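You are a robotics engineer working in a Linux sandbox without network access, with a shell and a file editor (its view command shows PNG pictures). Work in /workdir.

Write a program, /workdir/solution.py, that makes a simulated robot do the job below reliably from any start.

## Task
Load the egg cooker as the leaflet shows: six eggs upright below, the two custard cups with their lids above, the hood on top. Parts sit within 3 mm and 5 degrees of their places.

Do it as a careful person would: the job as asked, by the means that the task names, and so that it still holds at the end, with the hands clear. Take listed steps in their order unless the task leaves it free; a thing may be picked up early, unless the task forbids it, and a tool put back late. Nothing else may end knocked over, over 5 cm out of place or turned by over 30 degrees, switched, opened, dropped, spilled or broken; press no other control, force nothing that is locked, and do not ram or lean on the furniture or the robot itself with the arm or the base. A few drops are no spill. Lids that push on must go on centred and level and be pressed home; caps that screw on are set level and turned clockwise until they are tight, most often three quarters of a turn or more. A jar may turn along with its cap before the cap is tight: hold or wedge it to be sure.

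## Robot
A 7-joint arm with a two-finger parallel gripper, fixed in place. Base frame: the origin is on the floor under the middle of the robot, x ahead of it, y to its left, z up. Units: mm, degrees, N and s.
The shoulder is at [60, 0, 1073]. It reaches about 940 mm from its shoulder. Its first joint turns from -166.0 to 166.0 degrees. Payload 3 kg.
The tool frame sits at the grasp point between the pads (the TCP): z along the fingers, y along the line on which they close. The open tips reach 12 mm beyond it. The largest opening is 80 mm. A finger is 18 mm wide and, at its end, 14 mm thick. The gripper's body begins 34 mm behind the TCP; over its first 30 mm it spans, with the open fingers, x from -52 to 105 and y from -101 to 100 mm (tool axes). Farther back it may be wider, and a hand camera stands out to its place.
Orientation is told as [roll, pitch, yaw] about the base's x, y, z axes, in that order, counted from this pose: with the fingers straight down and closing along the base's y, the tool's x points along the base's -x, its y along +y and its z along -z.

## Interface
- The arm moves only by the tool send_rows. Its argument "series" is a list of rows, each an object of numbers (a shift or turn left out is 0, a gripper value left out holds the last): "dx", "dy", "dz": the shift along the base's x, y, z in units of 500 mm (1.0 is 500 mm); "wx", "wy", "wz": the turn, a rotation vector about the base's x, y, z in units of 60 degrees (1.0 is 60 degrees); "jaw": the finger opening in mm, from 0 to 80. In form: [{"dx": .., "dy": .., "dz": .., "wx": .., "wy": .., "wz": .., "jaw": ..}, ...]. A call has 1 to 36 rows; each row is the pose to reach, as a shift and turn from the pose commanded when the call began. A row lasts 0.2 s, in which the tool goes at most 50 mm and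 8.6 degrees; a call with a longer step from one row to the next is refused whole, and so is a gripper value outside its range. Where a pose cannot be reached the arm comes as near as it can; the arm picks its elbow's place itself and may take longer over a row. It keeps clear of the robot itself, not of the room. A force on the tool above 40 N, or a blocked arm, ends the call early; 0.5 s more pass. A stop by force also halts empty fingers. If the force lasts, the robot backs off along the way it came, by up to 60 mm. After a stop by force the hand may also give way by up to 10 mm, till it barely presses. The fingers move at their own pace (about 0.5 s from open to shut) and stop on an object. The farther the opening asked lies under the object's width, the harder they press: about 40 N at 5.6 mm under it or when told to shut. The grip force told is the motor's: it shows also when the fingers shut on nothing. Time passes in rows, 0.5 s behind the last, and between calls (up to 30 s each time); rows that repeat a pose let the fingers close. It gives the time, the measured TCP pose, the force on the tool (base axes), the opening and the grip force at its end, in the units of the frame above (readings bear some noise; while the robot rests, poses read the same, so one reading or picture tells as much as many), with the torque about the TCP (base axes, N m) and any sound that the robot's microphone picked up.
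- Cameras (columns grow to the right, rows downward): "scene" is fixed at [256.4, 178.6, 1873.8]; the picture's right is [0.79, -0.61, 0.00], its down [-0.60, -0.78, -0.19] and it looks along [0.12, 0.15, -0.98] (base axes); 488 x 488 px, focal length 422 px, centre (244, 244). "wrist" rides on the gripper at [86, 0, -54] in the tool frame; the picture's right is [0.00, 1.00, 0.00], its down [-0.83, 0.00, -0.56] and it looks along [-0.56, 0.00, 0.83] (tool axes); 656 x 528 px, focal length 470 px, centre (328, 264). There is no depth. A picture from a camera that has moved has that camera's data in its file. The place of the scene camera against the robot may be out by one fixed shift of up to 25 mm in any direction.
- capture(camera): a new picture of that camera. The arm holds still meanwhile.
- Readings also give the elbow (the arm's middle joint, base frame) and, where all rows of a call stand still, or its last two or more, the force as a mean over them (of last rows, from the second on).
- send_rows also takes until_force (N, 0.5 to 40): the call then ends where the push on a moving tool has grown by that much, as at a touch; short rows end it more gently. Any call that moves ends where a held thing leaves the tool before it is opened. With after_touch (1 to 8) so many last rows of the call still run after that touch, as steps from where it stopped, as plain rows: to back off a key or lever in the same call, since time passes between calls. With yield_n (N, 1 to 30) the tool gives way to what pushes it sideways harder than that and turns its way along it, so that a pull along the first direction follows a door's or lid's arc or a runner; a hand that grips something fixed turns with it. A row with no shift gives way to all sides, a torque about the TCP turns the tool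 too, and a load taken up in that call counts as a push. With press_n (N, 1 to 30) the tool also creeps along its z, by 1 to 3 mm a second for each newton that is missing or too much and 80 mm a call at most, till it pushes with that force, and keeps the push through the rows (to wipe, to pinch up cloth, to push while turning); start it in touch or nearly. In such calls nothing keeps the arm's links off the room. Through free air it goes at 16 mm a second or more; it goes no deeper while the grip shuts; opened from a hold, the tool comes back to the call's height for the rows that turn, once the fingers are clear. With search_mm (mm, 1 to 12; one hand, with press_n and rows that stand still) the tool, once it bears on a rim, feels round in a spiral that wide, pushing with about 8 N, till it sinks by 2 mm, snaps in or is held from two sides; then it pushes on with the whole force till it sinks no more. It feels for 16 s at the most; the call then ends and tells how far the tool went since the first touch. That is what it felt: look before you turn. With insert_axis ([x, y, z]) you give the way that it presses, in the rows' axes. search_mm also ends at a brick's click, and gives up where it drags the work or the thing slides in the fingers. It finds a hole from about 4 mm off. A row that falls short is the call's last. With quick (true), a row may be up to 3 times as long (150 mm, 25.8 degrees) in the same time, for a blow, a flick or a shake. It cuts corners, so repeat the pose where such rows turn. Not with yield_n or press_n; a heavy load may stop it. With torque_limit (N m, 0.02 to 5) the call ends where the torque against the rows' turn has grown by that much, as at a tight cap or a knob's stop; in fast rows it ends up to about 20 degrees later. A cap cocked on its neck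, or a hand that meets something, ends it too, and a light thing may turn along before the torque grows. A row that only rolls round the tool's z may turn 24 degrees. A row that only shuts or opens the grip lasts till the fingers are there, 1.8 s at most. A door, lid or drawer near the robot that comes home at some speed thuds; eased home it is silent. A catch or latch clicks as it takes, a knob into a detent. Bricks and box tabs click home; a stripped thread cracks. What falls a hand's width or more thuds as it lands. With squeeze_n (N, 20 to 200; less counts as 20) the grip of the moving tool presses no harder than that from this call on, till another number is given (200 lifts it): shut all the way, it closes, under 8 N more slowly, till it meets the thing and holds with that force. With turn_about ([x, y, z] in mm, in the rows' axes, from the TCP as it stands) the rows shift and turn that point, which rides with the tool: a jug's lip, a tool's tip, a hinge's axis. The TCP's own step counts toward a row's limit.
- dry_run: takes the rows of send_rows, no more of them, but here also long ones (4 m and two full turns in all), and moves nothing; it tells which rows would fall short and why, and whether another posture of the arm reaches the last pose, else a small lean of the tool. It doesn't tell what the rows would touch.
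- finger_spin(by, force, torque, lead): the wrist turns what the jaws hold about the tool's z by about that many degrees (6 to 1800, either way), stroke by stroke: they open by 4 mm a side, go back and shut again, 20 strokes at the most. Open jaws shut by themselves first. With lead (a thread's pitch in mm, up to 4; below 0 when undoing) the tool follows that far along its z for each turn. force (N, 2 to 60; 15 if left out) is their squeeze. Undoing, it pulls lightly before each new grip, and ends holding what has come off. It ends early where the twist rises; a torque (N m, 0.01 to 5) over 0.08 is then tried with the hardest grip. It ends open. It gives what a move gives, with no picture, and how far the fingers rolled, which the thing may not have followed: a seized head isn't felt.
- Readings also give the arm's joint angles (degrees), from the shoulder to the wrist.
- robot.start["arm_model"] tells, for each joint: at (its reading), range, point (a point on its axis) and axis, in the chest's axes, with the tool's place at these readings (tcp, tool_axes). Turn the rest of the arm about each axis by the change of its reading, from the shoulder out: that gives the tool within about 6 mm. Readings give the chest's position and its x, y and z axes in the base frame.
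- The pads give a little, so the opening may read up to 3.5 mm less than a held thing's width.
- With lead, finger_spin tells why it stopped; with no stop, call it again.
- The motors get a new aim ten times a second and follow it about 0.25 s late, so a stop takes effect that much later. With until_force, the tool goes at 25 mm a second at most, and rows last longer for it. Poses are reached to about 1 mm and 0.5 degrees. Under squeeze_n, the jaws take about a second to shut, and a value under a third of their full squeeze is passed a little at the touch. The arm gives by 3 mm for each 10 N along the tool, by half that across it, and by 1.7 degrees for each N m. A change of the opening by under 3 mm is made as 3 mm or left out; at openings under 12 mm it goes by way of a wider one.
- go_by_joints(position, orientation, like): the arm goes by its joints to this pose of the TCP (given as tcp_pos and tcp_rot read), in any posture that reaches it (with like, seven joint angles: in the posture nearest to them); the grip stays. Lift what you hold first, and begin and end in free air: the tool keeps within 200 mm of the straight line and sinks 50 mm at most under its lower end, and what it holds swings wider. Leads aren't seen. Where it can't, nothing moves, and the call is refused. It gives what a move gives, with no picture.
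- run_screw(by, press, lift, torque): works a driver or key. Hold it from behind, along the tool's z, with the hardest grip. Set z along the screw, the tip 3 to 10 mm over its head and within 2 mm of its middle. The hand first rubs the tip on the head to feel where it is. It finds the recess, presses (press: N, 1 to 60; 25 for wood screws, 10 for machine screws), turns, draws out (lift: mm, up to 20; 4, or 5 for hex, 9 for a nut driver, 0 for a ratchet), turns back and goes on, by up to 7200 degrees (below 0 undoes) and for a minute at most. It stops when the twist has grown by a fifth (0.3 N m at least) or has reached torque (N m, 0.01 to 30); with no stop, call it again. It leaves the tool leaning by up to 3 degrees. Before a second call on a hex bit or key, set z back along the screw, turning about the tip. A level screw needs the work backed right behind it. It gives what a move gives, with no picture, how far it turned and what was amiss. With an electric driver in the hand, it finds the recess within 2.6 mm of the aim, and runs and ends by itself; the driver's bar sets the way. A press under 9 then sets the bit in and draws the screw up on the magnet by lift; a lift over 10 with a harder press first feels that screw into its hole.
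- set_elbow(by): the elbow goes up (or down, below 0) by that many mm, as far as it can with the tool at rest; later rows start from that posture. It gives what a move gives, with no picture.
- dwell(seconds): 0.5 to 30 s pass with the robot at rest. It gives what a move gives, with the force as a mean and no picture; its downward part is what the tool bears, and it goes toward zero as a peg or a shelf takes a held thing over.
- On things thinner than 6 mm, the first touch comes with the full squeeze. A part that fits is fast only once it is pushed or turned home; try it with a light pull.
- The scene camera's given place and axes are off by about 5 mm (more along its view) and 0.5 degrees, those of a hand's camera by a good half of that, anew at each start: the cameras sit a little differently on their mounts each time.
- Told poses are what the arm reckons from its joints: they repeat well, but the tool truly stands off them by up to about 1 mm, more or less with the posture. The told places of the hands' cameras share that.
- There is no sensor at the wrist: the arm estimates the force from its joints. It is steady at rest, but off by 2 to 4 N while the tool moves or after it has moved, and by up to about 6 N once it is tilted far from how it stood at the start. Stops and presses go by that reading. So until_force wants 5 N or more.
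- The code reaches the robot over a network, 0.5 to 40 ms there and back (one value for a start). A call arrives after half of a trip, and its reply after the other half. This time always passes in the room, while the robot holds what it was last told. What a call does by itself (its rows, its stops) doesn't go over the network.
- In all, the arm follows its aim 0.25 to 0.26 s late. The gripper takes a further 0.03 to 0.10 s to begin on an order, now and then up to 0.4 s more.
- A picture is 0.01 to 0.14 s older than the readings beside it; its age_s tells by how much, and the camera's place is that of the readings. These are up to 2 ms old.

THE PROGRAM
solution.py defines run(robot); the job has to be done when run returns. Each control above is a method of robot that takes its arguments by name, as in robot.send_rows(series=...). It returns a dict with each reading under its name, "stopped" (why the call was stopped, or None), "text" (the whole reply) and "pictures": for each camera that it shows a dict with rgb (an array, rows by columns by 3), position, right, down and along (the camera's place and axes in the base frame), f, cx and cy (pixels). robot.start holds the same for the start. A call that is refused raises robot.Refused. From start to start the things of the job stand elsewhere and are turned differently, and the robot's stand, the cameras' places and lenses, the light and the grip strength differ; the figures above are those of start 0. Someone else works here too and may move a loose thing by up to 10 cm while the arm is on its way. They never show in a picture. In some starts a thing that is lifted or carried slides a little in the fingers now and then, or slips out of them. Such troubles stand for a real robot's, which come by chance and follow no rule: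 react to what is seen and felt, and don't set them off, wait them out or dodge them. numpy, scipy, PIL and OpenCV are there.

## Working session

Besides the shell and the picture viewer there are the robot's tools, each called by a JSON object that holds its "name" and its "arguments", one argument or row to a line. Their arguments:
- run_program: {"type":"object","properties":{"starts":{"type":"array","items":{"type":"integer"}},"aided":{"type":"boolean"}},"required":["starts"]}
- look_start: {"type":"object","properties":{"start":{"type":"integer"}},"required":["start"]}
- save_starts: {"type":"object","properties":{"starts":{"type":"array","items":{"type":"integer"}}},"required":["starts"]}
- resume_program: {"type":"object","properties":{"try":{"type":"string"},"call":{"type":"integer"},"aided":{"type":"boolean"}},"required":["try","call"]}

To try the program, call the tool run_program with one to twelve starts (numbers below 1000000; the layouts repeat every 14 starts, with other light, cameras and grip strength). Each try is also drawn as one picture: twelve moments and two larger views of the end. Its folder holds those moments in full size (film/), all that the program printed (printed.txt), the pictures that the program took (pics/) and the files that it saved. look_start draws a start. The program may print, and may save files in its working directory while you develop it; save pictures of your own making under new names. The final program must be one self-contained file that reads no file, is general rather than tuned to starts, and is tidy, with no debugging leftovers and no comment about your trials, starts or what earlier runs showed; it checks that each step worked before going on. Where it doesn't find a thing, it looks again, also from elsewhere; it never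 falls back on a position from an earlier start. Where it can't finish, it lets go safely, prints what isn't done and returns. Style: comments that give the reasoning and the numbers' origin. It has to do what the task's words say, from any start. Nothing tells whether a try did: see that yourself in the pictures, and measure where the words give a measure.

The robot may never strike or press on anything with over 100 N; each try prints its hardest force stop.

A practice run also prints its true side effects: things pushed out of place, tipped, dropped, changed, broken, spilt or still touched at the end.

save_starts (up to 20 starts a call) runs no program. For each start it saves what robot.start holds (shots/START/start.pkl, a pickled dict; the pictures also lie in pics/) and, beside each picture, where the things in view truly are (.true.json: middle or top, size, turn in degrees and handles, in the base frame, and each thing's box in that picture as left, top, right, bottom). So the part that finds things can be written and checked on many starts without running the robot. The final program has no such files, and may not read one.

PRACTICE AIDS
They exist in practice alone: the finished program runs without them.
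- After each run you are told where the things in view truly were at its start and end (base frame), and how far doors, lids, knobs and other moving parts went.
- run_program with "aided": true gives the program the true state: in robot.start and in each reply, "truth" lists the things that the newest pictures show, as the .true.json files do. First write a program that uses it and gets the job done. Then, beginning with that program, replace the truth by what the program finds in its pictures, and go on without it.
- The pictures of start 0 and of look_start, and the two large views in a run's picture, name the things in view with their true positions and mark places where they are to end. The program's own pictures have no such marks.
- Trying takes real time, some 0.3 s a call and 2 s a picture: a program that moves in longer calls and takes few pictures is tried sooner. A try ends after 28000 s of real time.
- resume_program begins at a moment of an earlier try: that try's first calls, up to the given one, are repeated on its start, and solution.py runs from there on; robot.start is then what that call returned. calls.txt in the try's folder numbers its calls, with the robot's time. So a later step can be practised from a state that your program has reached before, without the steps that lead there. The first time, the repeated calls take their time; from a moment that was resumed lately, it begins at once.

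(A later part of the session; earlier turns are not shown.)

```bash
cd /workdir && cat src/p7_job.py && cat dev/hook.py dev/lib.py dev/ed.py dev/mk.sh dev/mkres.py dev/res.py
```

```text
# ----------------------------------------------------------------------------------------------
# The job
# ----------------------------------------------------------------------------------------------

ORDER = ("rack", "egg", "collar", "shelf", "cup", "lid", "hood")
CAMERA_DIP = 55.8  # how steeply the camera looks down while the fingers are upright
WIDE_OPEN = 80.0
HOVER = 70.0  # at this height over its grip, a thing is in the picture

# What bears each kind of part, and where on it.
BEARERS = dict(
    rack=("cooker", [flat(z=46)]),
    egg=("rack", [flat(x, y, PLATE) @ nested(0) for x, y in RACK_HOLES]),
    collar=("cooker", [flat(z=52)]),
    shelf=("collar", [flat(z=52)]),
    cup=("shelf", [flat(-53, 0, PLATE), flat(53, 0, PLATE)]),
    lid=("cup", [flat(z=34)]),
    hood=("shelf", [flat(z=PLATE)]),
)
# The squeeze in N: the least that the jaws give for what is frail, more where a thing's weight has a lever.
SQUEEZE = dict(rack=60, egg=20, collar=60, shelf=60, cup=30, lid=40, hood=60)
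# How high over its seat a part is measured in the fingers: clear of all that it must then pass.
LAST_LOOK = dict(rack=30, egg=55, collar=60, shelf=28, cup=48, lid=22, hood=78)


def vantage(target, reach, yaw, elevation):
    """The tool pose from which the camera has the target in the middle of its picture."""
    tool = tool_at((0, 0, 0), yaw, elevation - CAMERA_DIP)
    camera = tool @ CAMERA_MOUNT
    return pose(target - reach * camera[:3, 2] - camera[:3, 3], tool[:3, :3])


def turned(seats, kind):
    """The seats in each turn that is the same to the part."""
    return [seat @ flat(yaw=yaw) for seat in seats for yaw in (ALL_ROUND if kind in SMALL else (0, 180))]


def misfit(kind, frame, seat):
    """How far a part is off a seat, in mm and in degrees."""
    offset = inverse(seat) @ frame
    turn = 0 if kind in SMALL else abs(wrap(heading(offset[:3, 0]), 180))
    return np.linalg.norm(middle(kind, frame) - middle(kind, seat)), max(turn, tilt(offset))


class Job:
    def __init__(self, robot):
        self.robot, self.arm, self.eye, self.table = robot, Arm(robot), Eye(), Table()
        self.shoulder = self.arm.kinematics.shoulder
        self.held = None  # the thing in the fingers, and its grip
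        self.bay = None  # the rack's first place, which is free and level once the rack is loaded

    # ----- Moving and looking

    def planner(self, *left_out):
        return Planner(self.arm.kinematics, self.table, *left_out)

    def snap(self):
        view = View(self.robot.capture(camera="wrist")["pictures"]["wrist"], self.arm.tool, self.arm.gap, self.eye)
        view.cooker = next((cooker.pose for cooker in self.table.all("cooker")), None)
        return view

    def travel(self, goal):
        """Goes to a pose with the fingers wide open, or carries the held thing there at a gentler pace."""
        if self.held:
            thing, grip = self.held
            way = self.planner(thing).route(self.arm.joints, self.arm.tool, goal, grip.width, grip.load(thing.kind))
        else:
            way = self.planner().route(self.arm.joints, self.arm.tool, goal, WIDE_OPEN)
        if way is None:
            raise Trouble("found no way there")
        self.arm.go(way[0], **(dict(pace=0.7) if self.held else dict(jaw=WIDE_OPEN)))

    def rise(self, by, pace=0.5):
        self.arm.go(self.arm.line_to(raised(self.arm.tool, by)), pace)

    def look(self, target, reach, turn, elevation):
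        """A picture of a point, from as near to the given angle as the arm and the things about allow."""
        self.arm.raise_elbow()
        planner, options = self.planner(), []
        for aside, steeper, farther in itertools.product((0, 15, -15, 30, -30, 50, -50), (0, 10, -10, -20), (0, 60)):
            tool = vantage(target, reach + farther, heading(target - self.shoulder) + turn + aside, elevation + steeper)
            sight = target + np.outer(np.arange(90, reach, 20), -(tool @ CAMERA_MOUNT)[:3, 2])
            hidden = clearance(sight, planner.solids).min() < 20
            options.append((abs(aside) / 15 + abs(steeper) / 8 + farther / 30 + 4 * hidden, tool))
        for _, tool in sorted(options, key=lambda option: option[0]):
            if planner.cost(raised(tool, -15), WIDE_OPEN) < np.inf and planner.route(self.arm.joints, self.arm.tool, tool, WIDE_OPEN):
                self.travel(tool)
                return self.snap()
        raise Trouble("found no place to look from")

    def overlook(self, bearing, radius, reach, elevation):
        """Goes high over the table by the joints, which also brings the elbow back up.  Tells whether it could."""
        self.arm.go(self.arm.line_to(raised(self.arm.tool, max(1120 - self.arm.tool[2, 3], 0))), jaw=WIDE_OPEN)
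        target = apply(flat(*self.shoulder[:2], self.table.floor, bearing), (radius, 0, 0))
        return self.arm.swing_to(vantage(target, reach, bearing, elevation), bearing)

    def survey(self, wide=False):
        """Pictures of the whole table top.  The scene camera is aimed at it, which gives the bearing."""
        scene = self.robot.start["pictures"]["scene"]
        place, along = np.array(scene["position"]), np.array(scene["along"])
        bearing = heading(place + along * (self.table.floor - place[2]) / along[2] - self.shoulder)
        turns = np.arange(-77, 78, 11) if wide else np.arange(-60, 61, 12)
        rings = ((640, 480, 76), (380, 480, 90), (860, 560, 58)) if wide else ((480, 520, 86), (760, 560, 68))
        if self.arm.joints[0] > bearing:
            turns = -turns
        return [self.snap() for turn, ring in zip(turns, itertools.cycle(rings)) if self.overlook(bearing + turn, *ring)]

    def get_bearings(self):
        """Finds everything, and calibrates the camera on the cooker and the plates from five sides."""
        views = self.survey()
        self.eye.balance(views)
        landmarks = ("cooker", "leaflet", "rack", "shelf")
        self.table.update(views, landmarks)
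        if set(landmarks) & set(self.table.missing()):
            views += self.survey(wide=True)
            self.table.update(views, landmarks)
        if not self.table.all("cooker"):
            raise Trouble("the cooker was not found")
        cooker = self.table.one("cooker")
        close = [self.look(cooker.middle - (0, 0, 20), *how)
                 for how in ((280, 0, 80), (270, -90, 60), (260, 0, 45), (270, 90, 60), (260, 155, 70))]
        things = [thing for thing in self.table.things if thing.kind != "leaflet"]
        results = fit_together([thing.kind for thing in things], [thing.pose for thing in things], close + views,
                               8.0, (10, 10, 10, 1, 1, 10), calibrate=True)
        if results[0].score < LEAST_SCORE["cooker"]:
            raise Trouble("the cooker could not be measured")
        for thing, result in zip(things, results):
            thing.pose = result.pose
        self.table.floor = cooker.pose[2, 3]
        self.table.update(views + close)

    def search(self, kind):
        """Looks the table over again, and then more widely, till one more loose thing of a kind is known."""
        for wide in (False, True):
            if not self.table.all(kind, loaded=False):
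                self.table.update(self.survey(wide))
        if not self.table.all(kind, loaded=False):
            raise Trouble(f"no {kind} was found")

    def study(self, thing):
        """Two close pictures of a thing, which also bring its neighbours up to date."""
        before, small = thing.middle, thing.kind in SMALL
        views = [self.look(before, 190 if small else 300, 45, 52), self.look(before, 280 if small else 350, -20, 72)]
        if thing not in self.table.update(views):
            self.table.things.remove(thing)
            raise Trouble(f"the {thing.kind} is not where it was")
        if np.linalg.norm(thing.middle - before) > 25:
            raise Trouble(f"the {thing.kind} was moved")
        return views

    # ----- Where things belong

    def seats(self, kind):
        """The places of a kind of part, by the measured poses of the parts that bear it."""
        bearer, places = BEARERS[kind]
        return [thing.pose @ place for thing in self.table.all(bearer) if thing.loaded or bearer == "cooker" for place in places]

    def vacant(self, thing, seats):
        others = [other.middle for other in self.table.all(thing.kind) if other is not thing]
        return [seat for seat in seats if all(np.linalg.norm(middle(thing.kind, seat) - spot) > 35 for spot in others)]

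    def destinations(self, thing):
        """Where a thing may go next, as lists of poses, the best list first."""
        seats = self.vacant(thing, self.seats(thing.kind))
        if thing.kind != "egg":
            return [turned(seats, thing.kind)]
        # The holes beside the tab are hard to reach once they have neighbours, so they come first.
        choices = [turned([seat for seat in seats if distance(seat, self.table.one("rack").pose) < 50], "egg"), turned(seats, "egg")]
        tipped = tilt(thing.pose)
        if tipped > 5:
            # The hand can't turn an egg by 90 degrees so near the table, but a hole holds it part way up.
            holes = [tray.pose @ flat(x, y, TRAY_TOP) for tray in self.table.all("tray") for x, y in RACK_HOLES]
            holes += [seat @ inverse(nested(0)) for seat in seats]
            for left in sorted({max(tipped - gain, 0) for gain in (55, 30, 0)}):
                places = [hole @ flat(yaw=yaw) @ nested(left) for hole in holes for yaw in ALL_ROUND[::2]]
                choices.append([place for place in self.vacant(thing, places) if left < tipped or distance(place, thing.pose) > 50])
        return choices if tipped < 60 else choices[2:]

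    def plan(self, thing, destinations, *left_out):
        """The first list of poses that the thing can be taken to, and the grip for it; or None."""
        planner = self.planner(thing, *left_out)
        grips = egg_grips(thing.pose) if thing.kind == "egg" else part_grips(thing.kind)
        for seats in filter(None, destinations):
            grip = planner.best_grip(self.arm.joints, self.arm.tool, thing, grips, seats)
            if grip:
                return grip, seats
        return None

    # ----- Handling

    def pick(self, thing, grip, views):
        """Takes a thing, after a last look from just above."""
        self.travel(raised(thing.pose @ grip.tool, HOVER))
        last = self.snap()
        result = fit(thing.kind, thing.pose, views + [last], 3.0, (3, 3, 3, 2, 2, 2))
        if result.agree[-1] < 0.6 * LEAST_SCORE[thing.kind] * result.sought[-1]:
            raise Trouble(f"the {thing.kind} was moved")
        thing.pose = result.pose
        goal = thing.pose @ grip.tool
        self.arm.send([raised(goal, HOVER)] * 3, jaw=grip.gap)
        if self.arm.feel(goal, 5.0, 12.0):
            raise Trouble(f"the hand touched something on its way down to the {thing.kind}")
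        self.arm.set_gap(0, squeeze_n=SQUEEZE[thing.kind])
        if not grip.width - 5 < self.arm.gap < grip.width + 3:
            self.arm.set_gap(grip.gap)
            raise Trouble(f"the fingers missed the {thing.kind}")
        # Closing centres the thing between the pads; along them, it is where the arm stopped.
        error = inverse(goal) @ self.arm.tool
        self.held = thing, replace(grip, tool=grip.tool @ flat(error[0, 3], 0, error[2, 3]))

    def regauge(self):
        """Measures the held thing in the fingers, since it may have slid.

        Too little of an egg shows for that, but its hole centres it.
        """
        thing, grip = self.held
        if thing.kind == "egg":
            return
        view, planned, down = self.snap().riding(), inverse(grip.tool), -self.arm.tool[2, :3]
        if thing.kind == "collar":
            # Its wall lies flat on the pads, and its faint edges are believed only where they clearly speak for a slide.
            doubt = (4, 0.1, 4, 0.1, 2, 0.1)
            least = fit(thing.kind, planned, [view], 1.2, (0.3, 0.1, 0.3, 0.1, 0.1, 0.1)).score + 0.2
        else:
            doubt, least = (3, 0.5, 3, 1, 2, 1), 0.3
        results = [fit(thing.kind, flat(*slide * down) @ planned, [view], 4.0, doubt) for slide in (0, 5, 10, 15)]
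        best = max(results, key=lambda result: result.score)
        self.note = best
        if best.score > least:
            self.held = thing, replace(grip, tool=inverse(best.pose))

    def put(self, seats):
        """Carries the held thing to the handiest of the seats, sets it down by feel and lets go."""
        thing, grip = self.held
        seat = self.planner(thing).best_seat(self.arm.joints, self.arm.tool, thing.kind, grip, seats)
        if seat is None:
            raise Trouble(f"found no way to the {thing.kind}'s place")
        self.rise(12, pace=0.15)
        self.travel(raised(seat @ grip.tool, LAST_LOOK[thing.kind]))
        self.regauge()
        goal = seat @ self.held[1].tool
        self.arm.go(self.arm.line_to(raised(goal, LAST_LOOK[thing.kind])), pace=0.2)
        if not self.arm.feel(raised(goal, 14), 5.0, 10.0):
            self.arm.feel(raised(goal, -4), 1.0, 7.0)
        self.let_go()

    def let_go(self):
        thing, grip = self.held
        thing.pose = self.arm.tool @ inverse(grip.tool)
        self.arm.set_gap(grip.gap)
        self.held = None
        self.rise(60)

    def inspect(self, thing):
        """Looks at a thing that was set down, and notes whether it sits in a seat."""
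        reach = 190 if thing.kind in SMALL else 300
        views = [self.look(thing.middle, reach, turn, 52) for turn in (-40, 45)]
        seat = min(turned(self.seats(thing.kind), thing.kind), key=lambda seat: np.abs(seat - thing.pose).sum())
        result = locate(thing.kind, thing.pose, views, 5.0)
        seated = fit(thing.kind, seat, views, 3.0, (1, 1, 0.1, 0.05, 0.05, 0.5))
        self.note = result, seated, seat
        thing.pose = result.pose
        shift, turn = misfit(thing.kind, thing.pose, seat)
        thing.loaded = shift < 2.3 and turn < 3.5 or (thing.kind != "egg" and shift < 6)
        if thing.loaded and thing.kind != "egg":
            thing.pose = seat if thing.kind == "collar" else seated.pose

    def advance(self, thing):
        """One move of a thing toward its place."""
        views = self.study(thing)
        self.arm.raise_elbow()
        plan = self.plan(thing, self.destinations(thing))
        if plan is None:
            raise Trouble(f"found no way to grip the {thing.kind}")
        self.pick(thing, plan[0], views)
        self.put(plan[1])
        self.inspect(thing)

    def recover(self):
        """Frees the hand after a step has failed: what it still holds goes back to where it came from."""
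        if self.held and "left the tool" not in (self.arm.stopped or ""):
            try:
                self.put([self.held[0].pose])
            except Trouble as trouble:
                print(trouble)
        self.held = None
        self.rise(60)
< truncated lines 288-331 >
...pped') and 'as much as was asked' not in r['stopped']: note('  STOP:',str(r['stopped'])[:60],r['tcp_pos'],r['force'],'gap',r['finger_gap'])
            return r
        return call
def versus(job,kind,frame):
    if kind not in SIZE: return ''
    c=apply(frame,(0,0,SIZE[kind]/2)); T=[t for t in job.robot.truth if KINDS.get(t['name'])==kind]
    if not T: return ''
    t=min(T,key=lambda t:np.linalg.norm(c-t['centre']))
    return f"true-est {np.array(t['centre'])-c} tilt {t['tilt']}/{tilt(frame):.1f}"+('' if kind in SMALL else f" dyaw {wrap(t['yaw']-heading(frame[:,0]),180):.1f}")
def after(cls,name,fn):
    old=getattr(cls,name)
    def new(self,*a,**k):
        try: r=old(self,*a,**k)
        except Trouble as e:
            if not hasattr(e,'seen'): e.seen=1; note('TROUBLE in',name,e); state(self)
            raise
        fn(self,r,*a,**k); return r
    setattr(cls,name,new)
LAST=[None]; _ft=fit_together
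def fit_together(*a,**k):
    r=_ft(*a,**k); LAST[0]=r[0]; return r
_loc=locate
def locate(*a,**k):
    r=_loc(*a,**k); LAST[0]=r; return r
def sc(): return 'sc '+' '.join('%.2f/%d'%(a/max(b,1),b) for a,b in zip(LAST[0].agree,LAST[0].sought))
def state(j): LOG.append(('state',{},dict(things=[(t.kind,t.pose.copy(),t.loaded) for t in j.table.things],floor=j.table.floor,pics=Spy.pics,tool=j.arm.tool,joints=j.arm.joints)))
after(Job,'snap',lambda j,v:LOG.append(('view',{},dict(n=Spy.pics,tool=j.arm.tool,gap=j.arm.gap,cooker=v.cooker,truth=j.robot.truth,held=j.held and (j.held[0].kind,j.held[1].tool)))))
after(Job,'get_bearings',lambda j,r:(note('bearings fix',j.eye.fix[:3,3],'floor %.1f'%j.table.floor,'missing',j.table.missing()),state(j)))
after(Job,'study',lambda j,r,t:(note('study',t.kind,t.middle,'tilt %.0f'%tilt(t.pose),versus(j,t.kind,t.pose)),state(j)))
after(Job,'pick',lambda j,r,t,g,v:note(' pick',sc(),'stance',j.arm.stance[3:],'gap %.1f/%.1f'%(j.arm.gap,g.width),'q3 %.0f'%j.arm.joints[2]))
_rg=Job.regauge
def regauge(j):
    t,g=j.held; j.note=None; _rg(j); r=j.held[1]
    if j.note is None: return
    LAST[0]=j.note
    note(' hand',sc(),'slid',middle(t.kind,inverse(r.tool))-middle(t.kind,inverse(g.tool)),spin_of(r.tool[:3,:3].T@g.tool[:3,:3]),versus(j,t.kind,j.arm.tool@inverse(r.tool)))
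Job.regauge=regauge
_lg=Job.let_go
def let_go(j):
    t,g=j.held; f=j.arm.tool@inverse(g.tool); s=min(j.seats(t.kind) or [pose()],key=lambda s:distance(s,f)); note(' drop off-seat',middle(t.kind,f)-middle(t.kind,s),'stance',j.arm.stance[3:],'force',j.arm.force); _lg(j)
Job.let_go=let_go
def _ins(j,r,t):
    s=min(j.seats(t.kind) or [pose()],key=lambda s:distance(s,t.pose)); note(' check',t.loaded,sc(),'off',middle(t.kind,t.pose)-middle(t.kind,s),'%.1f'%misfit(t.kind,t.pose,s)[1],versus(j,t.kind,t.pose),'| free %.2f'%j.note[0].score,'%.1f %.1f'%misfit(t.kind,j.note[0].pose,j.note[2]),'seated %.2f'%j.note[1].score); state(j)
after(Job,'inspect',_ins)
for _n in('put','advance','search','load','recover'): after(Job,_n,lambda *a,**k:None)
_init=Job.__init__; JOB=[]
def init(j,r): _init(j,r); JOB.append(j)
Job.__init__=init
_run=run
def run(robot):
    t0=time.process_time()
    try: _run(Spy(robot))
    except Exception: note(traceback.format_exc()[-900:]); print('CRASH')
    note('cpu %.0f'%(time.process_time()-t0)); pickle.dump(dict(log=LOG,fix=JOB[0].eye.fix,cast=JOB[0].eye.cast,model={k:v for k,v in robot.start.items() if k!='pictures'}),open('log.pkl','wb'))
import sys,os; sys.path.insert(0,'/workdir/dev')
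from util import *
for _f in sorted(glob.glob('/workdir/src/p*.py')): exec(compile(open(_f).read(),_f,'exec'))
from types import SimpleNamespace as NS
KIND={'egg rack':'rack','egg':'egg','steam collar':'collar','cup shelf':'shelf','custard cup':'cup','cup lid':'lid','steam hood':'hood','egg cooker':'cooker'}
np.set_printoptions(precision=2,suppress=True,linewidth=200)
def truepose(t):
    return flat(t['centre'][0],t['centre'][1],t['centre'][2]-t['size'][2]/2,t['yaw'])
def draw(view,kind,frame,img=None,col=(255,0,255),S=1):
    img=np.clip(view.rgb,0,255).astype(np.uint8) if img is None else img
    for e in OUTLINES[kind](apply(inverse(frame),view.camera[:3,3])):
        if len(e.points):
            for p in view.project(apply(frame,e.points))[0]:
                if np.abs(p).max()<3000: cv2.circle(img,tuple(np.round((p+.5)*S-.5).astype(int)),0 if S<2 else 1,col,-1)
    return img
def setcast(eye,views):
    w=np.concatenate([v.ratios[0][::6,::6].ravel() for v in views]); h=np.concatenate([v.ratios[1][::6,::6].ravel() for v in views])
    m=(w>.42)&(w<.9)&(abs(h)<.1); eye.cast=np.array([np.median(w[m])-.5,np.median(h[m])])
def prep(s,d):
    eye=Eye(); V=[View(o['pic'],o['tool'],o['gap'],eye) for o in d['out']]
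    for v,o in zip(V,d['out']): v.tag=o['tag']
    eye.balance([v for v in V if v.tag=='fan'])
    ths=[NS(kind='cooker',pose=flat(*COOKER[s%14],748,-45)@flat(0,4))]+[NS(kind='shelf',pose=truepose(t)) for t in layout(s) if t['name']=='cup shelf']
    r=fit_together([t.kind for t in ths],[t.pose for t in ths],[v for v in V if v.tag=='cal'],6.,(10,10,10,1,1,10),True)
    for t,f in zip(ths,r): t.pose=f.pose
    return eye,V,ths,r
class Run:
    def __init__(s,run):
        s.dir=glob.glob(f'/workdir/runs/{run}*')[0]; d=pickle.load(open(s.dir+'/log.pkl','rb')); s.log=d['log']; s.eye=Eye(d['fix'],d['cast']); s.start=d['model']
        s.files=sorted(glob.glob(s.dir+'/pics/*_wrist.png')); s.views={l[2]['n']:l[2] for l in s.log if l[0]=='view'}; s.states=[l[2] for l in s.log if l[0]=='state']
    def pic(s,n):
        f=s.files[n]; d=json.load(open(f[:-4]+'.json')); d['rgb']=np.array(Image.open(f).convert('RGB')); return d
    def view(s,n):
        o=s.views[n]; v=View(s.pic(n),o['tool'],o['gap'],s.eye); v.cooker=o['cooker']; v.truth=o['truth']; v.tool=o['tool']; v.held=o['held']; return v
    def state(s,n): return [x for x in s.states if x['pics']<=n][-1]
    def job(s,n):
        st=s.state(n); j=Job(NS(start=s.start)); j.eye=s.eye; j.table.floor=st['floor']; j.table.things=[Thing(*t) for t in st['things']]; j.arm.tool=st['tool']; j.arm.joints=st['joints']; return j
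def sub(f,a,b,n=1):
    f=f if '/' in f else __import__('glob').glob(f'/workdir/src/{f}_*.py')[0]
    s=open(f).read(); assert s.count(a)>=1,(f,a); open(f,'w').write(s.replace(a,b) if n==0 else s.replace(a,b,n))
def between(f,a,b,new):
    f=f if '/' in f else __import__('glob').glob(f'/workdir/src/{f}_*.py')[0]
    s=open(f).read(); i=s.index(a); k=s.index(b,i) if b else len(s); open(f,'w').write(s[:i]+new+s[k:])
cd /workdir; cat src/p*.py "$@" > solution.py; python -m py_compile solution.py && echo built
import sys; sys.path.insert(0,'/workdir/dev')
from lib import *
import base64
R=Run(sys.argv[1]); n=int(sys.argv[2]); st=R.state(n)
calls=0
for l in R.log:
    if l[0]=='state' and l[2] is st: break
    calls+= l[0] not in('state','view')
d=dict(st=st,fix=R.eye.fix,cast=R.eye.cast,start={k:R.start[k] for k in('arm_model','chest position','chest axes')},scene={k:json.load(open(glob.glob('/workdir/runs/'+(sys.argv[3] if len(sys.argv)>3 else sys.argv[1])+'*/pics/000_scene.json')[0]))[k] for k in('position','along')})
open('/workdir/dev/res.py','w').write(f'''
import base64
RES=pickle.loads(base64.b64decode({base64.b64encode(pickle.dumps(d))!r}))
def _gb(j):
    j.eye.fix,j.eye.cast=RES['fix'],RES['cast']; j.table.floor=RES['st']['floor']; j.table.things=[Thing(*t) for t in RES['st']['things']]; j.bay=RES['st'].get('bay')
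    for t in j.table.things:
        if t.loaded and t.kind=='collar': t.pose=min(turned(j.seats('collar'),'collar'),key=lambda s:misfit('cup',t.pose,s)[0])
Job.get_bearings=_gb
_r2=run
def run(robot):
    for k,v in RES['start'].items(): robot.start.setdefault(k,v)
    robot.start.setdefault('pictures',{{}}).setdefault('scene',RES['scene'])
    if 'tcp_pos' not in robot.start: robot.start.update({{k:v for k,v in robot.dwell(seconds=0.5).items() if k!='pictures'}})
    _r2(robot)
''')
print('calls',calls,[l for l in open(R.dir+'/calls.txt')][calls-2:calls+1])

import base64
RES=pickle.loads(base64.b64decode(b'gASVXxIAAAAAAAB9lCiMAnN0lH2UKIwGdGhpbmdzlF2UKIwGY29va2VylIwWbnVtcHkuX2NvcmUubXVsdGlhcnJheZSMDF9yZWNvbnN0cnVjdJSTlIwFbnVtcHmUjAduZGFycmF5lJOUSwCFlEMBYpSHlFKUKEsBSwRLBIaUaAmMBWR0eXBllJOUjAJmOJSJiIeUUpQoSwOMATyUTk5OSv////9K/////0sAdJRiiUOAYuJZTXao5r8P6VsPwJjmv4LUKlg361m/fTxC+TV1ekBfd/JAwJjmPwa0g0p5qOa/tip6Cup9Qz9z3cZmIqt4QC20zir5O1m/XIF2E7DNRr9EQzsB/f/vP1iMH41paYdAAAAAAAAAAAAAAAAAAAAAAAAAAAAAAAAAAAAAAAAA8D+UdJRiiYeUjAdsZWFmbGV0lGgIaAtLAIWUaA2HlFKUKEsBSwRLBIaUaBWJQ4BgIXgRPtPnP+mYl3LUXOU/H1PKiT9rMr/DheIitDGAQJ4FIkPUXOW/+NP4Kz7T5z9lQEu/Kgg3P10XK3fXHIBAATcdENkWPT+mN/wlZGgTv+tipMn//+8/+QtoCgM/h0AAAAAAAAAAAAAAAAAAAAAAAAAAAAAAAAAAAAAAAADwP5R0lGKJh5SMBHJhY2uUaAhoC0sAhZRoDYeUUpQoSwFLBEsEhpRoFYlDgFRqzJMLp+a/n3lQ8B2a5r+rzgMShBdsv7qmy/qfhHpA7bMx7Rma5j9Yhe5hG6fmv9uP8K5S518/e5KwG0OveEBLbSWHNSdvv2Jff9pRGVG/7peIse//7z+xCLT6f9GIQAAAAAAAAAAAAAAAAAAAAAAAAAAAAAAAAAAAAAAAAPA/lHSUYoiHlIwFc2hlbGaUaAhoC0sAhZRoDYeUUpQoSwFLBEsEhpRoFYlDgECs/pSZqea/yRlw25mX5r8RVNZrJi1gv+dTtZpyY3NAhubdQ5KX5j9r8I5Jn6nmvwB4l1e4mmI/DUAJOt2VcUBv6v2nS5dov86rmMb7FCw/sMzNgPb/7z87DWWDi2aHQAAAAAAAAAAAAAAAAAAAAAAAAAAAAAAAAAAAAAAAAPA/lHSUYomHlIwEaG9vZJRoCGgLSwCFlGgNh5RSlChLAUsESwSGlGgViUOA7tyRlZBJ2j+WZoH/Piztv693/LHY14s/7zpHD+pBh0Cq8agldybtP8yQCS8jTdo/Srm3uOBmoj+hwatHxz9vQGSThxj9oqO/IEI85dF6Y7+9P14a8/nvP2rDaE5LXIdAAAAAAAAAAAAAAAAAAAAAAAAAAAAAAAAAAAAAAAAA8D+UdJRiiYeUjAR0cmF5lGgIaAtLAIWUaA2HlFKUKEsBSwRLBIaUaBWJQ4B0NTtB4q/mv0vREYBPkea/DS2vX1jORr9RbogAjvyAQHpKtDJOkeY/AtSY6+Kv5r8FX7cBX0NPP0R5RJ0AYE9ACbK1mL8bU7/gUNM77VIoP2rnn4n+/+8/oyy3RZJgh0AAAAAAAAAAAAAAAAAAAAAAAAAAAAAAAAAAAAAAAADwP5R0lGKJh5SMA2N1cJRoCGgLSwCFlGgNh5RSlChLAUsESwSGlGgViUOAPA0n8xT67z/aWTP1m6Siv6+Ry19IS4a/usy7cMoYgUD8wkobnpqiP6aLlulh+u8/UBJ4Q0gqfb+iwbybQkByQES2DvVMz4Y/sTLYSCGGez+4cLmSTv/vP69gn4g9aYdAAAAAAAAAAAAAAAAAAAAAAAAAAAAAAAAAAAAAAAAA8D+UdJRiiYeUaEN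oCGgLSwCFlGgNh5RSlChLAUsESwSGlGgViUOAIMVcNYz67z9c0CMsCg+iv9iCKqQ7EIM/e8jiTFt3cEDMnMm+oA2iP81gtRfm+u8/rhSRG4GbVT+xtv/1/89/QA/5jOyUJYO/6EoGrDI3UL/2rR9So//vP0HpqCNcdIdAAAAAAAAAAAAAAAAAAAAAAAAAAAAAAAAAAAAAAAAA8D+UdJRiiYeUjANsaWSUaAhoC0sAhZRoDYeUUpQoSwFLBEsEhpRoFYlDgIs/8HYN/u8/wRRLRh04k79YHEqvbLmGv7E6m1BbOHlAW3Jj7dL6kj/784B00fzvP6DgY2mXT5W/ckM8GMdAXkCnmWVK9IOHP57JQ7lhGJU/9/Nlqrj97z+1Y+n9Im6HQAAAAAAAAAAAAAAAAAAAAAAAAAAAAAAAAAAAAAAAAPA/lHSUYomHlGhSaAhoC0sAhZRoDYeUUpQoSwFLBEsEhpRoFYlDgC8oAyub/u8/cDmqoTgaJj9azipzbuOSP0CrnDJPz2VAX6utmgdm7z7MDbsfmP/vP8A0mYw2YoS/j7qswnKgd0ALk4nEoeOSv6V5Z1F4YYQ/VYrpTTP+7z+Uagm83GyHQAAAAAAAAAAAAAAAAAAAAAAAAAAAAAAAAAAAAAAAAPA/lHSUYomHlIwDZWdnlGgIaAtLAIWUaA2HlFKUKEsBSwRLBIaUaBWJQ4ByXArTiAzjP5uLEGXXtOm/mTp58FkHkj87ytICr9p7QPcpcQf3sek/4tOBuaoO4z9Yi0CUp1GYP859fN6iBXpAKTKTudpFnr8AAAAAAAAAAFsYZFpr/O8/UIerRaaZiEAAAAAAAAAAAAAAAAAAAAAAAAAAAAAAAAAAAAAAAADwP5R0lGKIh5RoYWgIaAtLAIWUaA2HlFKUKEsBSwRLBIaUaBWJQ4CloBcxugnnP/UnfzrQM+a/uhfLFeemkT8lnh/nRB95QDuVQU0vMuY/nY0M72oL5z97HLZrwAGRPwpTm4cXSndAk8QGMwCDmL8AAAAAAAAAAFQk4xan/e8/xVNqBWmbiEAAAAAAAAAAAAAAAAAAAAAAAAAAAAAAAAAAAAAAAADwP5R0lGKIh5RoYWgIaAtLAIWUaA2HlFKUKEsBSwRLBIaUaBWJQ4BvwdJBXi3sP7FtMHH2Ut4/Emarkd9aiT+rh68mQeJ7QK4jlwoyUt6/vDJ3xRQu7D/kVo7Rukh7v2Ti8fIsknRAGCvMnsHKjL8AAAAAAAAAAImdpL4w/+8/Q8b33NORiEAAAAAAAAAAAAAAAAAAAAAAAAAAAAAAAAAAAAAAAADwP5R0lGKIh5RoYWgIaAtLAIWUaA2HlFKUKEsBSwRLBIaUaBWJQ4CaHpDwCT3lP9NJoLB67ue/pLFCA8JJjT8bM19pL2R2QEonIrwO7ec/UVEgA00+5T8xE8biRX+QP2L3V45vA3pAW8g+biIPlr8AAAAAAAAAACdju1YZ/u8/quyFbjuaiEAAAAAAAAAAAAAAAAAAAAAAAAAAAAAAAAAAAAAAAADwP5R0lGKIh5RoYWgIaAtLAIWUaA2HlFKUKEsBSwRLBIaUaBWJQ4AIg4oieLnuPzBoIQ4W4NG/PWQcaamFhj/ZUU5sEJ5+QJsnwjjJ39E/EFnfNPy57j9oT+pwazRqP/s00gd7TndAl6w0UqB0h78AAAAAAAAAAONHXHR2/+8/6bZclL6WiEAAAAAAAAAAAAAAAAAAAAAAAAAAAAAAAAAAAAAAAADwP5R0lGKIh5RoYWgIaAtLAIWUaA2HlFKUKEsBSwRLBIaUaBWJQ4AWjMAdUm/Rv9cWPMjwye6/J+m5AuHefb9i3sENDCV5QOuP4iwex+4/QdNmdOtw0b8tRTNriF2aPyQ6LpXSvnxAb7qntAtnm78AAAAAAAAAACswoPcQ/e8/D9q7rPubiEAAAAAAAAAAAAAAAAAAAAAAAAAAAAAAAAAAAAAAAADwP5R0lGKIh5SMBmNvbGxhcpRoCGgLSwCFlGgNh5RSlChLAUsESwSGlGgViUOA2lzPiaLU5r9F7iwJ7mnmv/665xix3pO/dY0ozLV7ekBKl2cHSmvmP3UsCpOmzea/hDquE3Dhor8UdCMdBM94QGOnOUFdlIg/TaQPp05upL86Ylh84vjvPzi53OkoEolAAAAAAAAAAAAAAAAAAAAAAAAAAAAAAAAAAAAAAAAA8D+UdJRiiIeUZYwFZmxvb3KUaAaMBnNjYWxhcpSTlGgSjAJmOJSJiIeUUpQoSwNoFk5OTkr/////Sv////9LAHSUYkMIMg/ZwzBqh0CUhpRSlIwEcGljc5RLRowEdG9vbJRoCGgLSwCFlGgNh5RSlChLAUsESwSGlGgViUOAgDcRPoGcoz+52kI59vnvv1AbYpF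i12S/mpmZmZm5ekDhyYn39ufvv4AlMSGRp6O/qLsz/B/0sD/NzMzMzMRyQF7ey4pT97C/AAAAAAAAAABk4kZY/e3vvzMzMzMzTZBAAAAAAAAAAAAAAAAAAAAAAAAAAAAAAAAAAAAAAAAA8D+UdJRijAZqb2ludHOUaAhoC0sAhZRoDYeUUpQoSwFLB4WUaBWJQzjNzMzMzAxcQDMzMzMzM0HAmpmZmZkZUcDNzMzMzNxgQJqZmZmZ2UDAMzMzMzNzTkDNzMzMzMw7wJR0lGJ1jANmaXiUaAhoC0sAhZRoDYeUUpQoSwFLBEsEhpRoFYlDgGXtkHv2/+8/Oxd1gI+gY79s2svJ3uxdv3AuyaozEvM/scSX0luPYz8uSEn65P/vPwyonBZ8WXK/3jzO05uP6z/vpyVSyhleP610VvTjVHI/VEYldef/7z+rl3MUy/QawAAAAAAAAAAAAAAAAAAAAAAAAAAAAAAAAAAAAAAAAPA/lHSUYowEY2FzdJRoCGgLSwCFlGgNh5RSlChLAUsDhZRoFYlDGAAAAAAMrbs/AAAAgP7mlz8AAABAaSsUQJR0lGKMBXN0YXJ0lH2UKIwJYXJtX21vZGVslH2UKIwCYXSUXZQoR0AV64UeuFHsR8A1aPXCj1wpRz/EeuFHrhR7R0BhEzMzMzMzRz+uuFHrhR64R0BQNR64UeuFR0AWMzMzMzMzZYwFcmFuZ2WUXZQoXZQoR8BkgAAAAAAAR0BkgAAAAAAAZV2UKEfAWMAAAAAAAEdAWMAAAAAAAGVdlChHwGSAAAAAAABHQGSAAAAAAABlXZQoR0AYAAAAAAAAR0BlwAAAAAAAZV2UKEfAZIAAAAAAAEdAZIAAAAAAAGVdlChHwECAAAAAAABHQGZgAAAAAABlXZQoR8BqIAAAAAAAR0BdwAAAAAAAZWWMBXBvaW50lF2UKF2UKEdATgAAAAAAAEcAAAAAAAAAAEcAAAAAAAAAAGVdlChHQE4AAAAAAABHAAAAAAAAAABHAAAAAAAAAABlXZQoR8BLZmZmZmZmR8AmAAAAAAAAR0ByYzMzMzMzZV2UKEdANZmZmZmZmkfADAAAAAAAAEdAdETMzMzMzWVdlChHQHkmZmZmZmZHQEEAAAAAAABHQG1wAAAAAABlXZQoR0B5JmZmZmZmR0BBAAAAAAAAR0BtcAAAAAAAZV2UKEdAfp5mZmZmZkdARUzMzMzMzUdAYBAAAAAAAGVljARheGlzlF2UKF2UKEcAAAAAAAAAAEcAAAAAAAAAAEc/8AAAAAAAAGVdlChHv7hysCDEm6ZHP+/aURnOB19HAAAAAAAAAABlXZQoR7/XQfIS13MZR7+h3mmtQsPKRz/tysCDEm6YZV2UKEe/uR0U47zTW0c/79itq59Vm0e/UGJN0vGp/GVdlChHP+zRtxdY4hlHP7aa1Cw8nu1Hv9s9B8hLXcxlXZQoR7+5At4A0bcXRz/v2K2rn1WbR78aNuLrHEMtZV2UKEe/Kjbi6xxDLUe/Gjbi6xxDLUe/8AAAAAAAAGVljAZzbGlkZXOUXZQoiYmJiYmJiWWMA3RjcJRdlChHQH6eZmZmZmZHQEVAAAAAAABHQDyAAAAAAABljAl0b29sX2F4ZXOUXZQoXZQoR7/wAAAAAAAAR79Nfb9If8uSRz8qNuLrHEMtZV2UKEe/TX2/SH/Lkkc/8AAAAAAAAEe/Gjbi6xxDLWVdlChHvyo24uscQy1Hvxo24uscQy1Hv/AAAAAAAABlZXWMDmNoZXN0IHBvc2l0aW9ulF2UKEe/uZmZmZmZmkeAAAAAAAAAAEdAkMMzMzMzM2WMCmNoZXN0IGF4ZXOUXZQoXZQoRz/wAAAAAAAARwAAAAAAAAAARwAAAAAAAAAAZV2UKEcAAAAAAAAAAEc/8AAAAAAAAEcAAAAAAAAAAGVdlChHAAAAAAAAAABHAAAAAAAAAABHP/AAAAAAAABlZXWMBXNjZW5llH2UKIwIcG9zaXRpb26UXZQoR8BmYzMzMzMzR0B+CAAAAAAAR0CZmZmZmZmaZYwFYWxvbmeUXZQoRz/gY/FBIFvAR7/EHyEtdzGQR7/rBIFvAGjcZXV1Lg=='))
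def _gb(j):
    j.eye.fix,j.eye.cast=RES['fix'],RES['cast']; j.table.floor=RES['st']['floor']; j.table.things=[Thing(*t) for t in RES['st']['things']]; j.bay=RES['st'].get('bay')
    for t in j.table.things:
        if t.loaded and t.kind=='collar': t.pose=min(turned(j.seats('collar'),'collar'),key=lambda s:misfit('cup',t.pose,s)[0])
Job.get_bearings=_gb
_r2=run
def run(robot):
    for k,v in RES['start'].items(): robot.start.setdefault(k,v)
    robot.start.setdefault('pictures',{}).setdefault('scene',RES['scene'])
    if 'tcp_pos' not in robot.start: robot.start.update({k:v for k,v in robot.dwell(seconds=0.5).items() if k!='pictures'})
    _r2(robot)
```

View /workdir/start0/pics/000_scene.png

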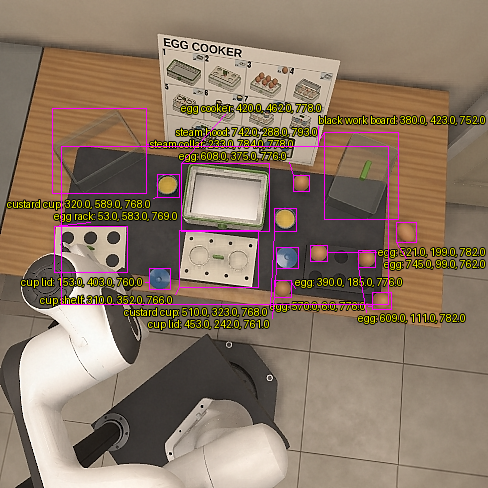

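```bash
cd /workdir && tail -n 28 src/p7_job.py && head -n 22 dev/hook.py | cut -c1-260; ls runs; cat dev/v1.py dev/r1.py
```

```text
                self.put([self.held[0].pose])
            except Trouble as trouble:
                print(trouble)
        self.held = None
        self.rise(60)

    def load(self, kind):
        for _ in range(3 * COUNTS[kind] + 6):
            if len(self.table.all(kind, loaded=True)) == COUNTS[kind]:
                return
            thing = None
            try:
                self.search(kind)
                thing = min(self.table.all(kind, loaded=False), key=lambda thing: (thing.setbacks, tilt(thing.pose) > 20))
                self.advance(thing)
            except Trouble as trouble:
                print(trouble)
                if thing:
                    thing.setbacks += 1
                self.recover()
        raise Trouble(f"the {kind} could not be loaded")


def run(robot):
    job = Job(robot)
    job.get_bearings()
    for kind in ORDER:
        job.load(kind)


# ---- development logging
import pickle, time, traceback
LOG=[]; TRUTH={}
KINDS={'egg rack':'rack','egg':'egg','steam collar':'collar','cup shelf':'shelf','custard cup':'cup','cup lid':'lid','steam hood':'hood'}
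SIZE=dict(rack=42,egg=56,collar=63,shelf=36,cup=40,lid=26,hood=91)
np.set_printoptions(precision=1,suppress=True,linewidth=200)
NOTES=open('notes.txt','w')
def note(*a): print(f'[{len([l for l in LOG if l[0] not in ("state","view")])}|p{Spy.pics}]',*a,file=NOTES,flush=True)
class Spy:
    pics=0
    def __init__(s,r): s.r=r; s.start=r.start; s.Refused=r.Refused; s.truth=[]
    def __getattr__(s,n):
        def call(**k):
            try: r=getattr(s.r,n)(**k)
            except s.r.Refused as e: note('REFUSED',n,str(e)[:200]); raise
            if n=='capture': Spy.pics+=1; s.truth=r.get('truth',[])
            LOG.append((n,k,{a:b for a,b in r.items() if a!='pictures'}))
            if n=='set_elbow': note('  elbow',LOG[-2][2].get('elbow') if 0 else '',np.array(r['joint angles']).round(),r['clock'])
            if r.get('stopped') and 'as much as was asked' not in r['stopped']: note('  STOP:',str(r['stopped'])[:60],r['tcp_pos'],r['force'],'gap',r['finger_gap'])
            return r
002_start1
003_start0
004_start0
005_start1
006_start4
007_start4
008_start1
008_start12
008_start13
008_start2
008_start3
008_start4
008_start7
009_start17
009_start19
009_start20
009_start22
009_start23
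009_start24
009_start25
009_start27
011_start0
012_start1
013_start1
014_start12
014_start2
014_start3
import sys; sys.path.insert(0,'/workdir/dev')
from util import *
# usage: v1.py run scale cols idx... (idx = Spy picture count, 1-based)
run=sys.argv[1]; s=float(sys.argv[2]); cols=int(sys.argv[3])
F=sorted(glob.glob(f'/workdir/runs/{run}*/pics/*_wrist.png'))
ims=[]
for i in sys.argv[4:]:
    im=np.array(Image.open(F[int(i)]).convert('RGB')); cv2.putText(im,i,(5,25),0,.8,(255,0,255),2); ims.append(im)
save(grid(ims,cols,s),'v')
import sys,time; sys.path.insert(0,'/workdir/dev')
from lib import *
R=Run('014_start2'); j=R.job(87); K=j.arm.kinematics
t=j.table.all('egg',False)[0]; P=j.planner(t); print(j.arm.joints,j.arm.stance)
G=egg_grips(t.pose); seats=[d for d in j.destinations(t) if d][0]
c=np.array([g.cost+P.cost(t.pose@g.tool,g.gap) for g in G]); print((c<np.inf).sum())
for i in np.argsort(c)[:14]:
    g=G[i]; T=t.pose@g.tool; w=P.route(j.arm.joints,j.arm.tool,T,g.gap)
    print(P.stance(T)[3:],'%.1f'%c[i],'%.1f'%min(P.cost(s@g.tool,g.gap) for s in seats),w and w[1].round(), w and P.best_seat(w[1],T,'egg',g,seats) is not None)
```

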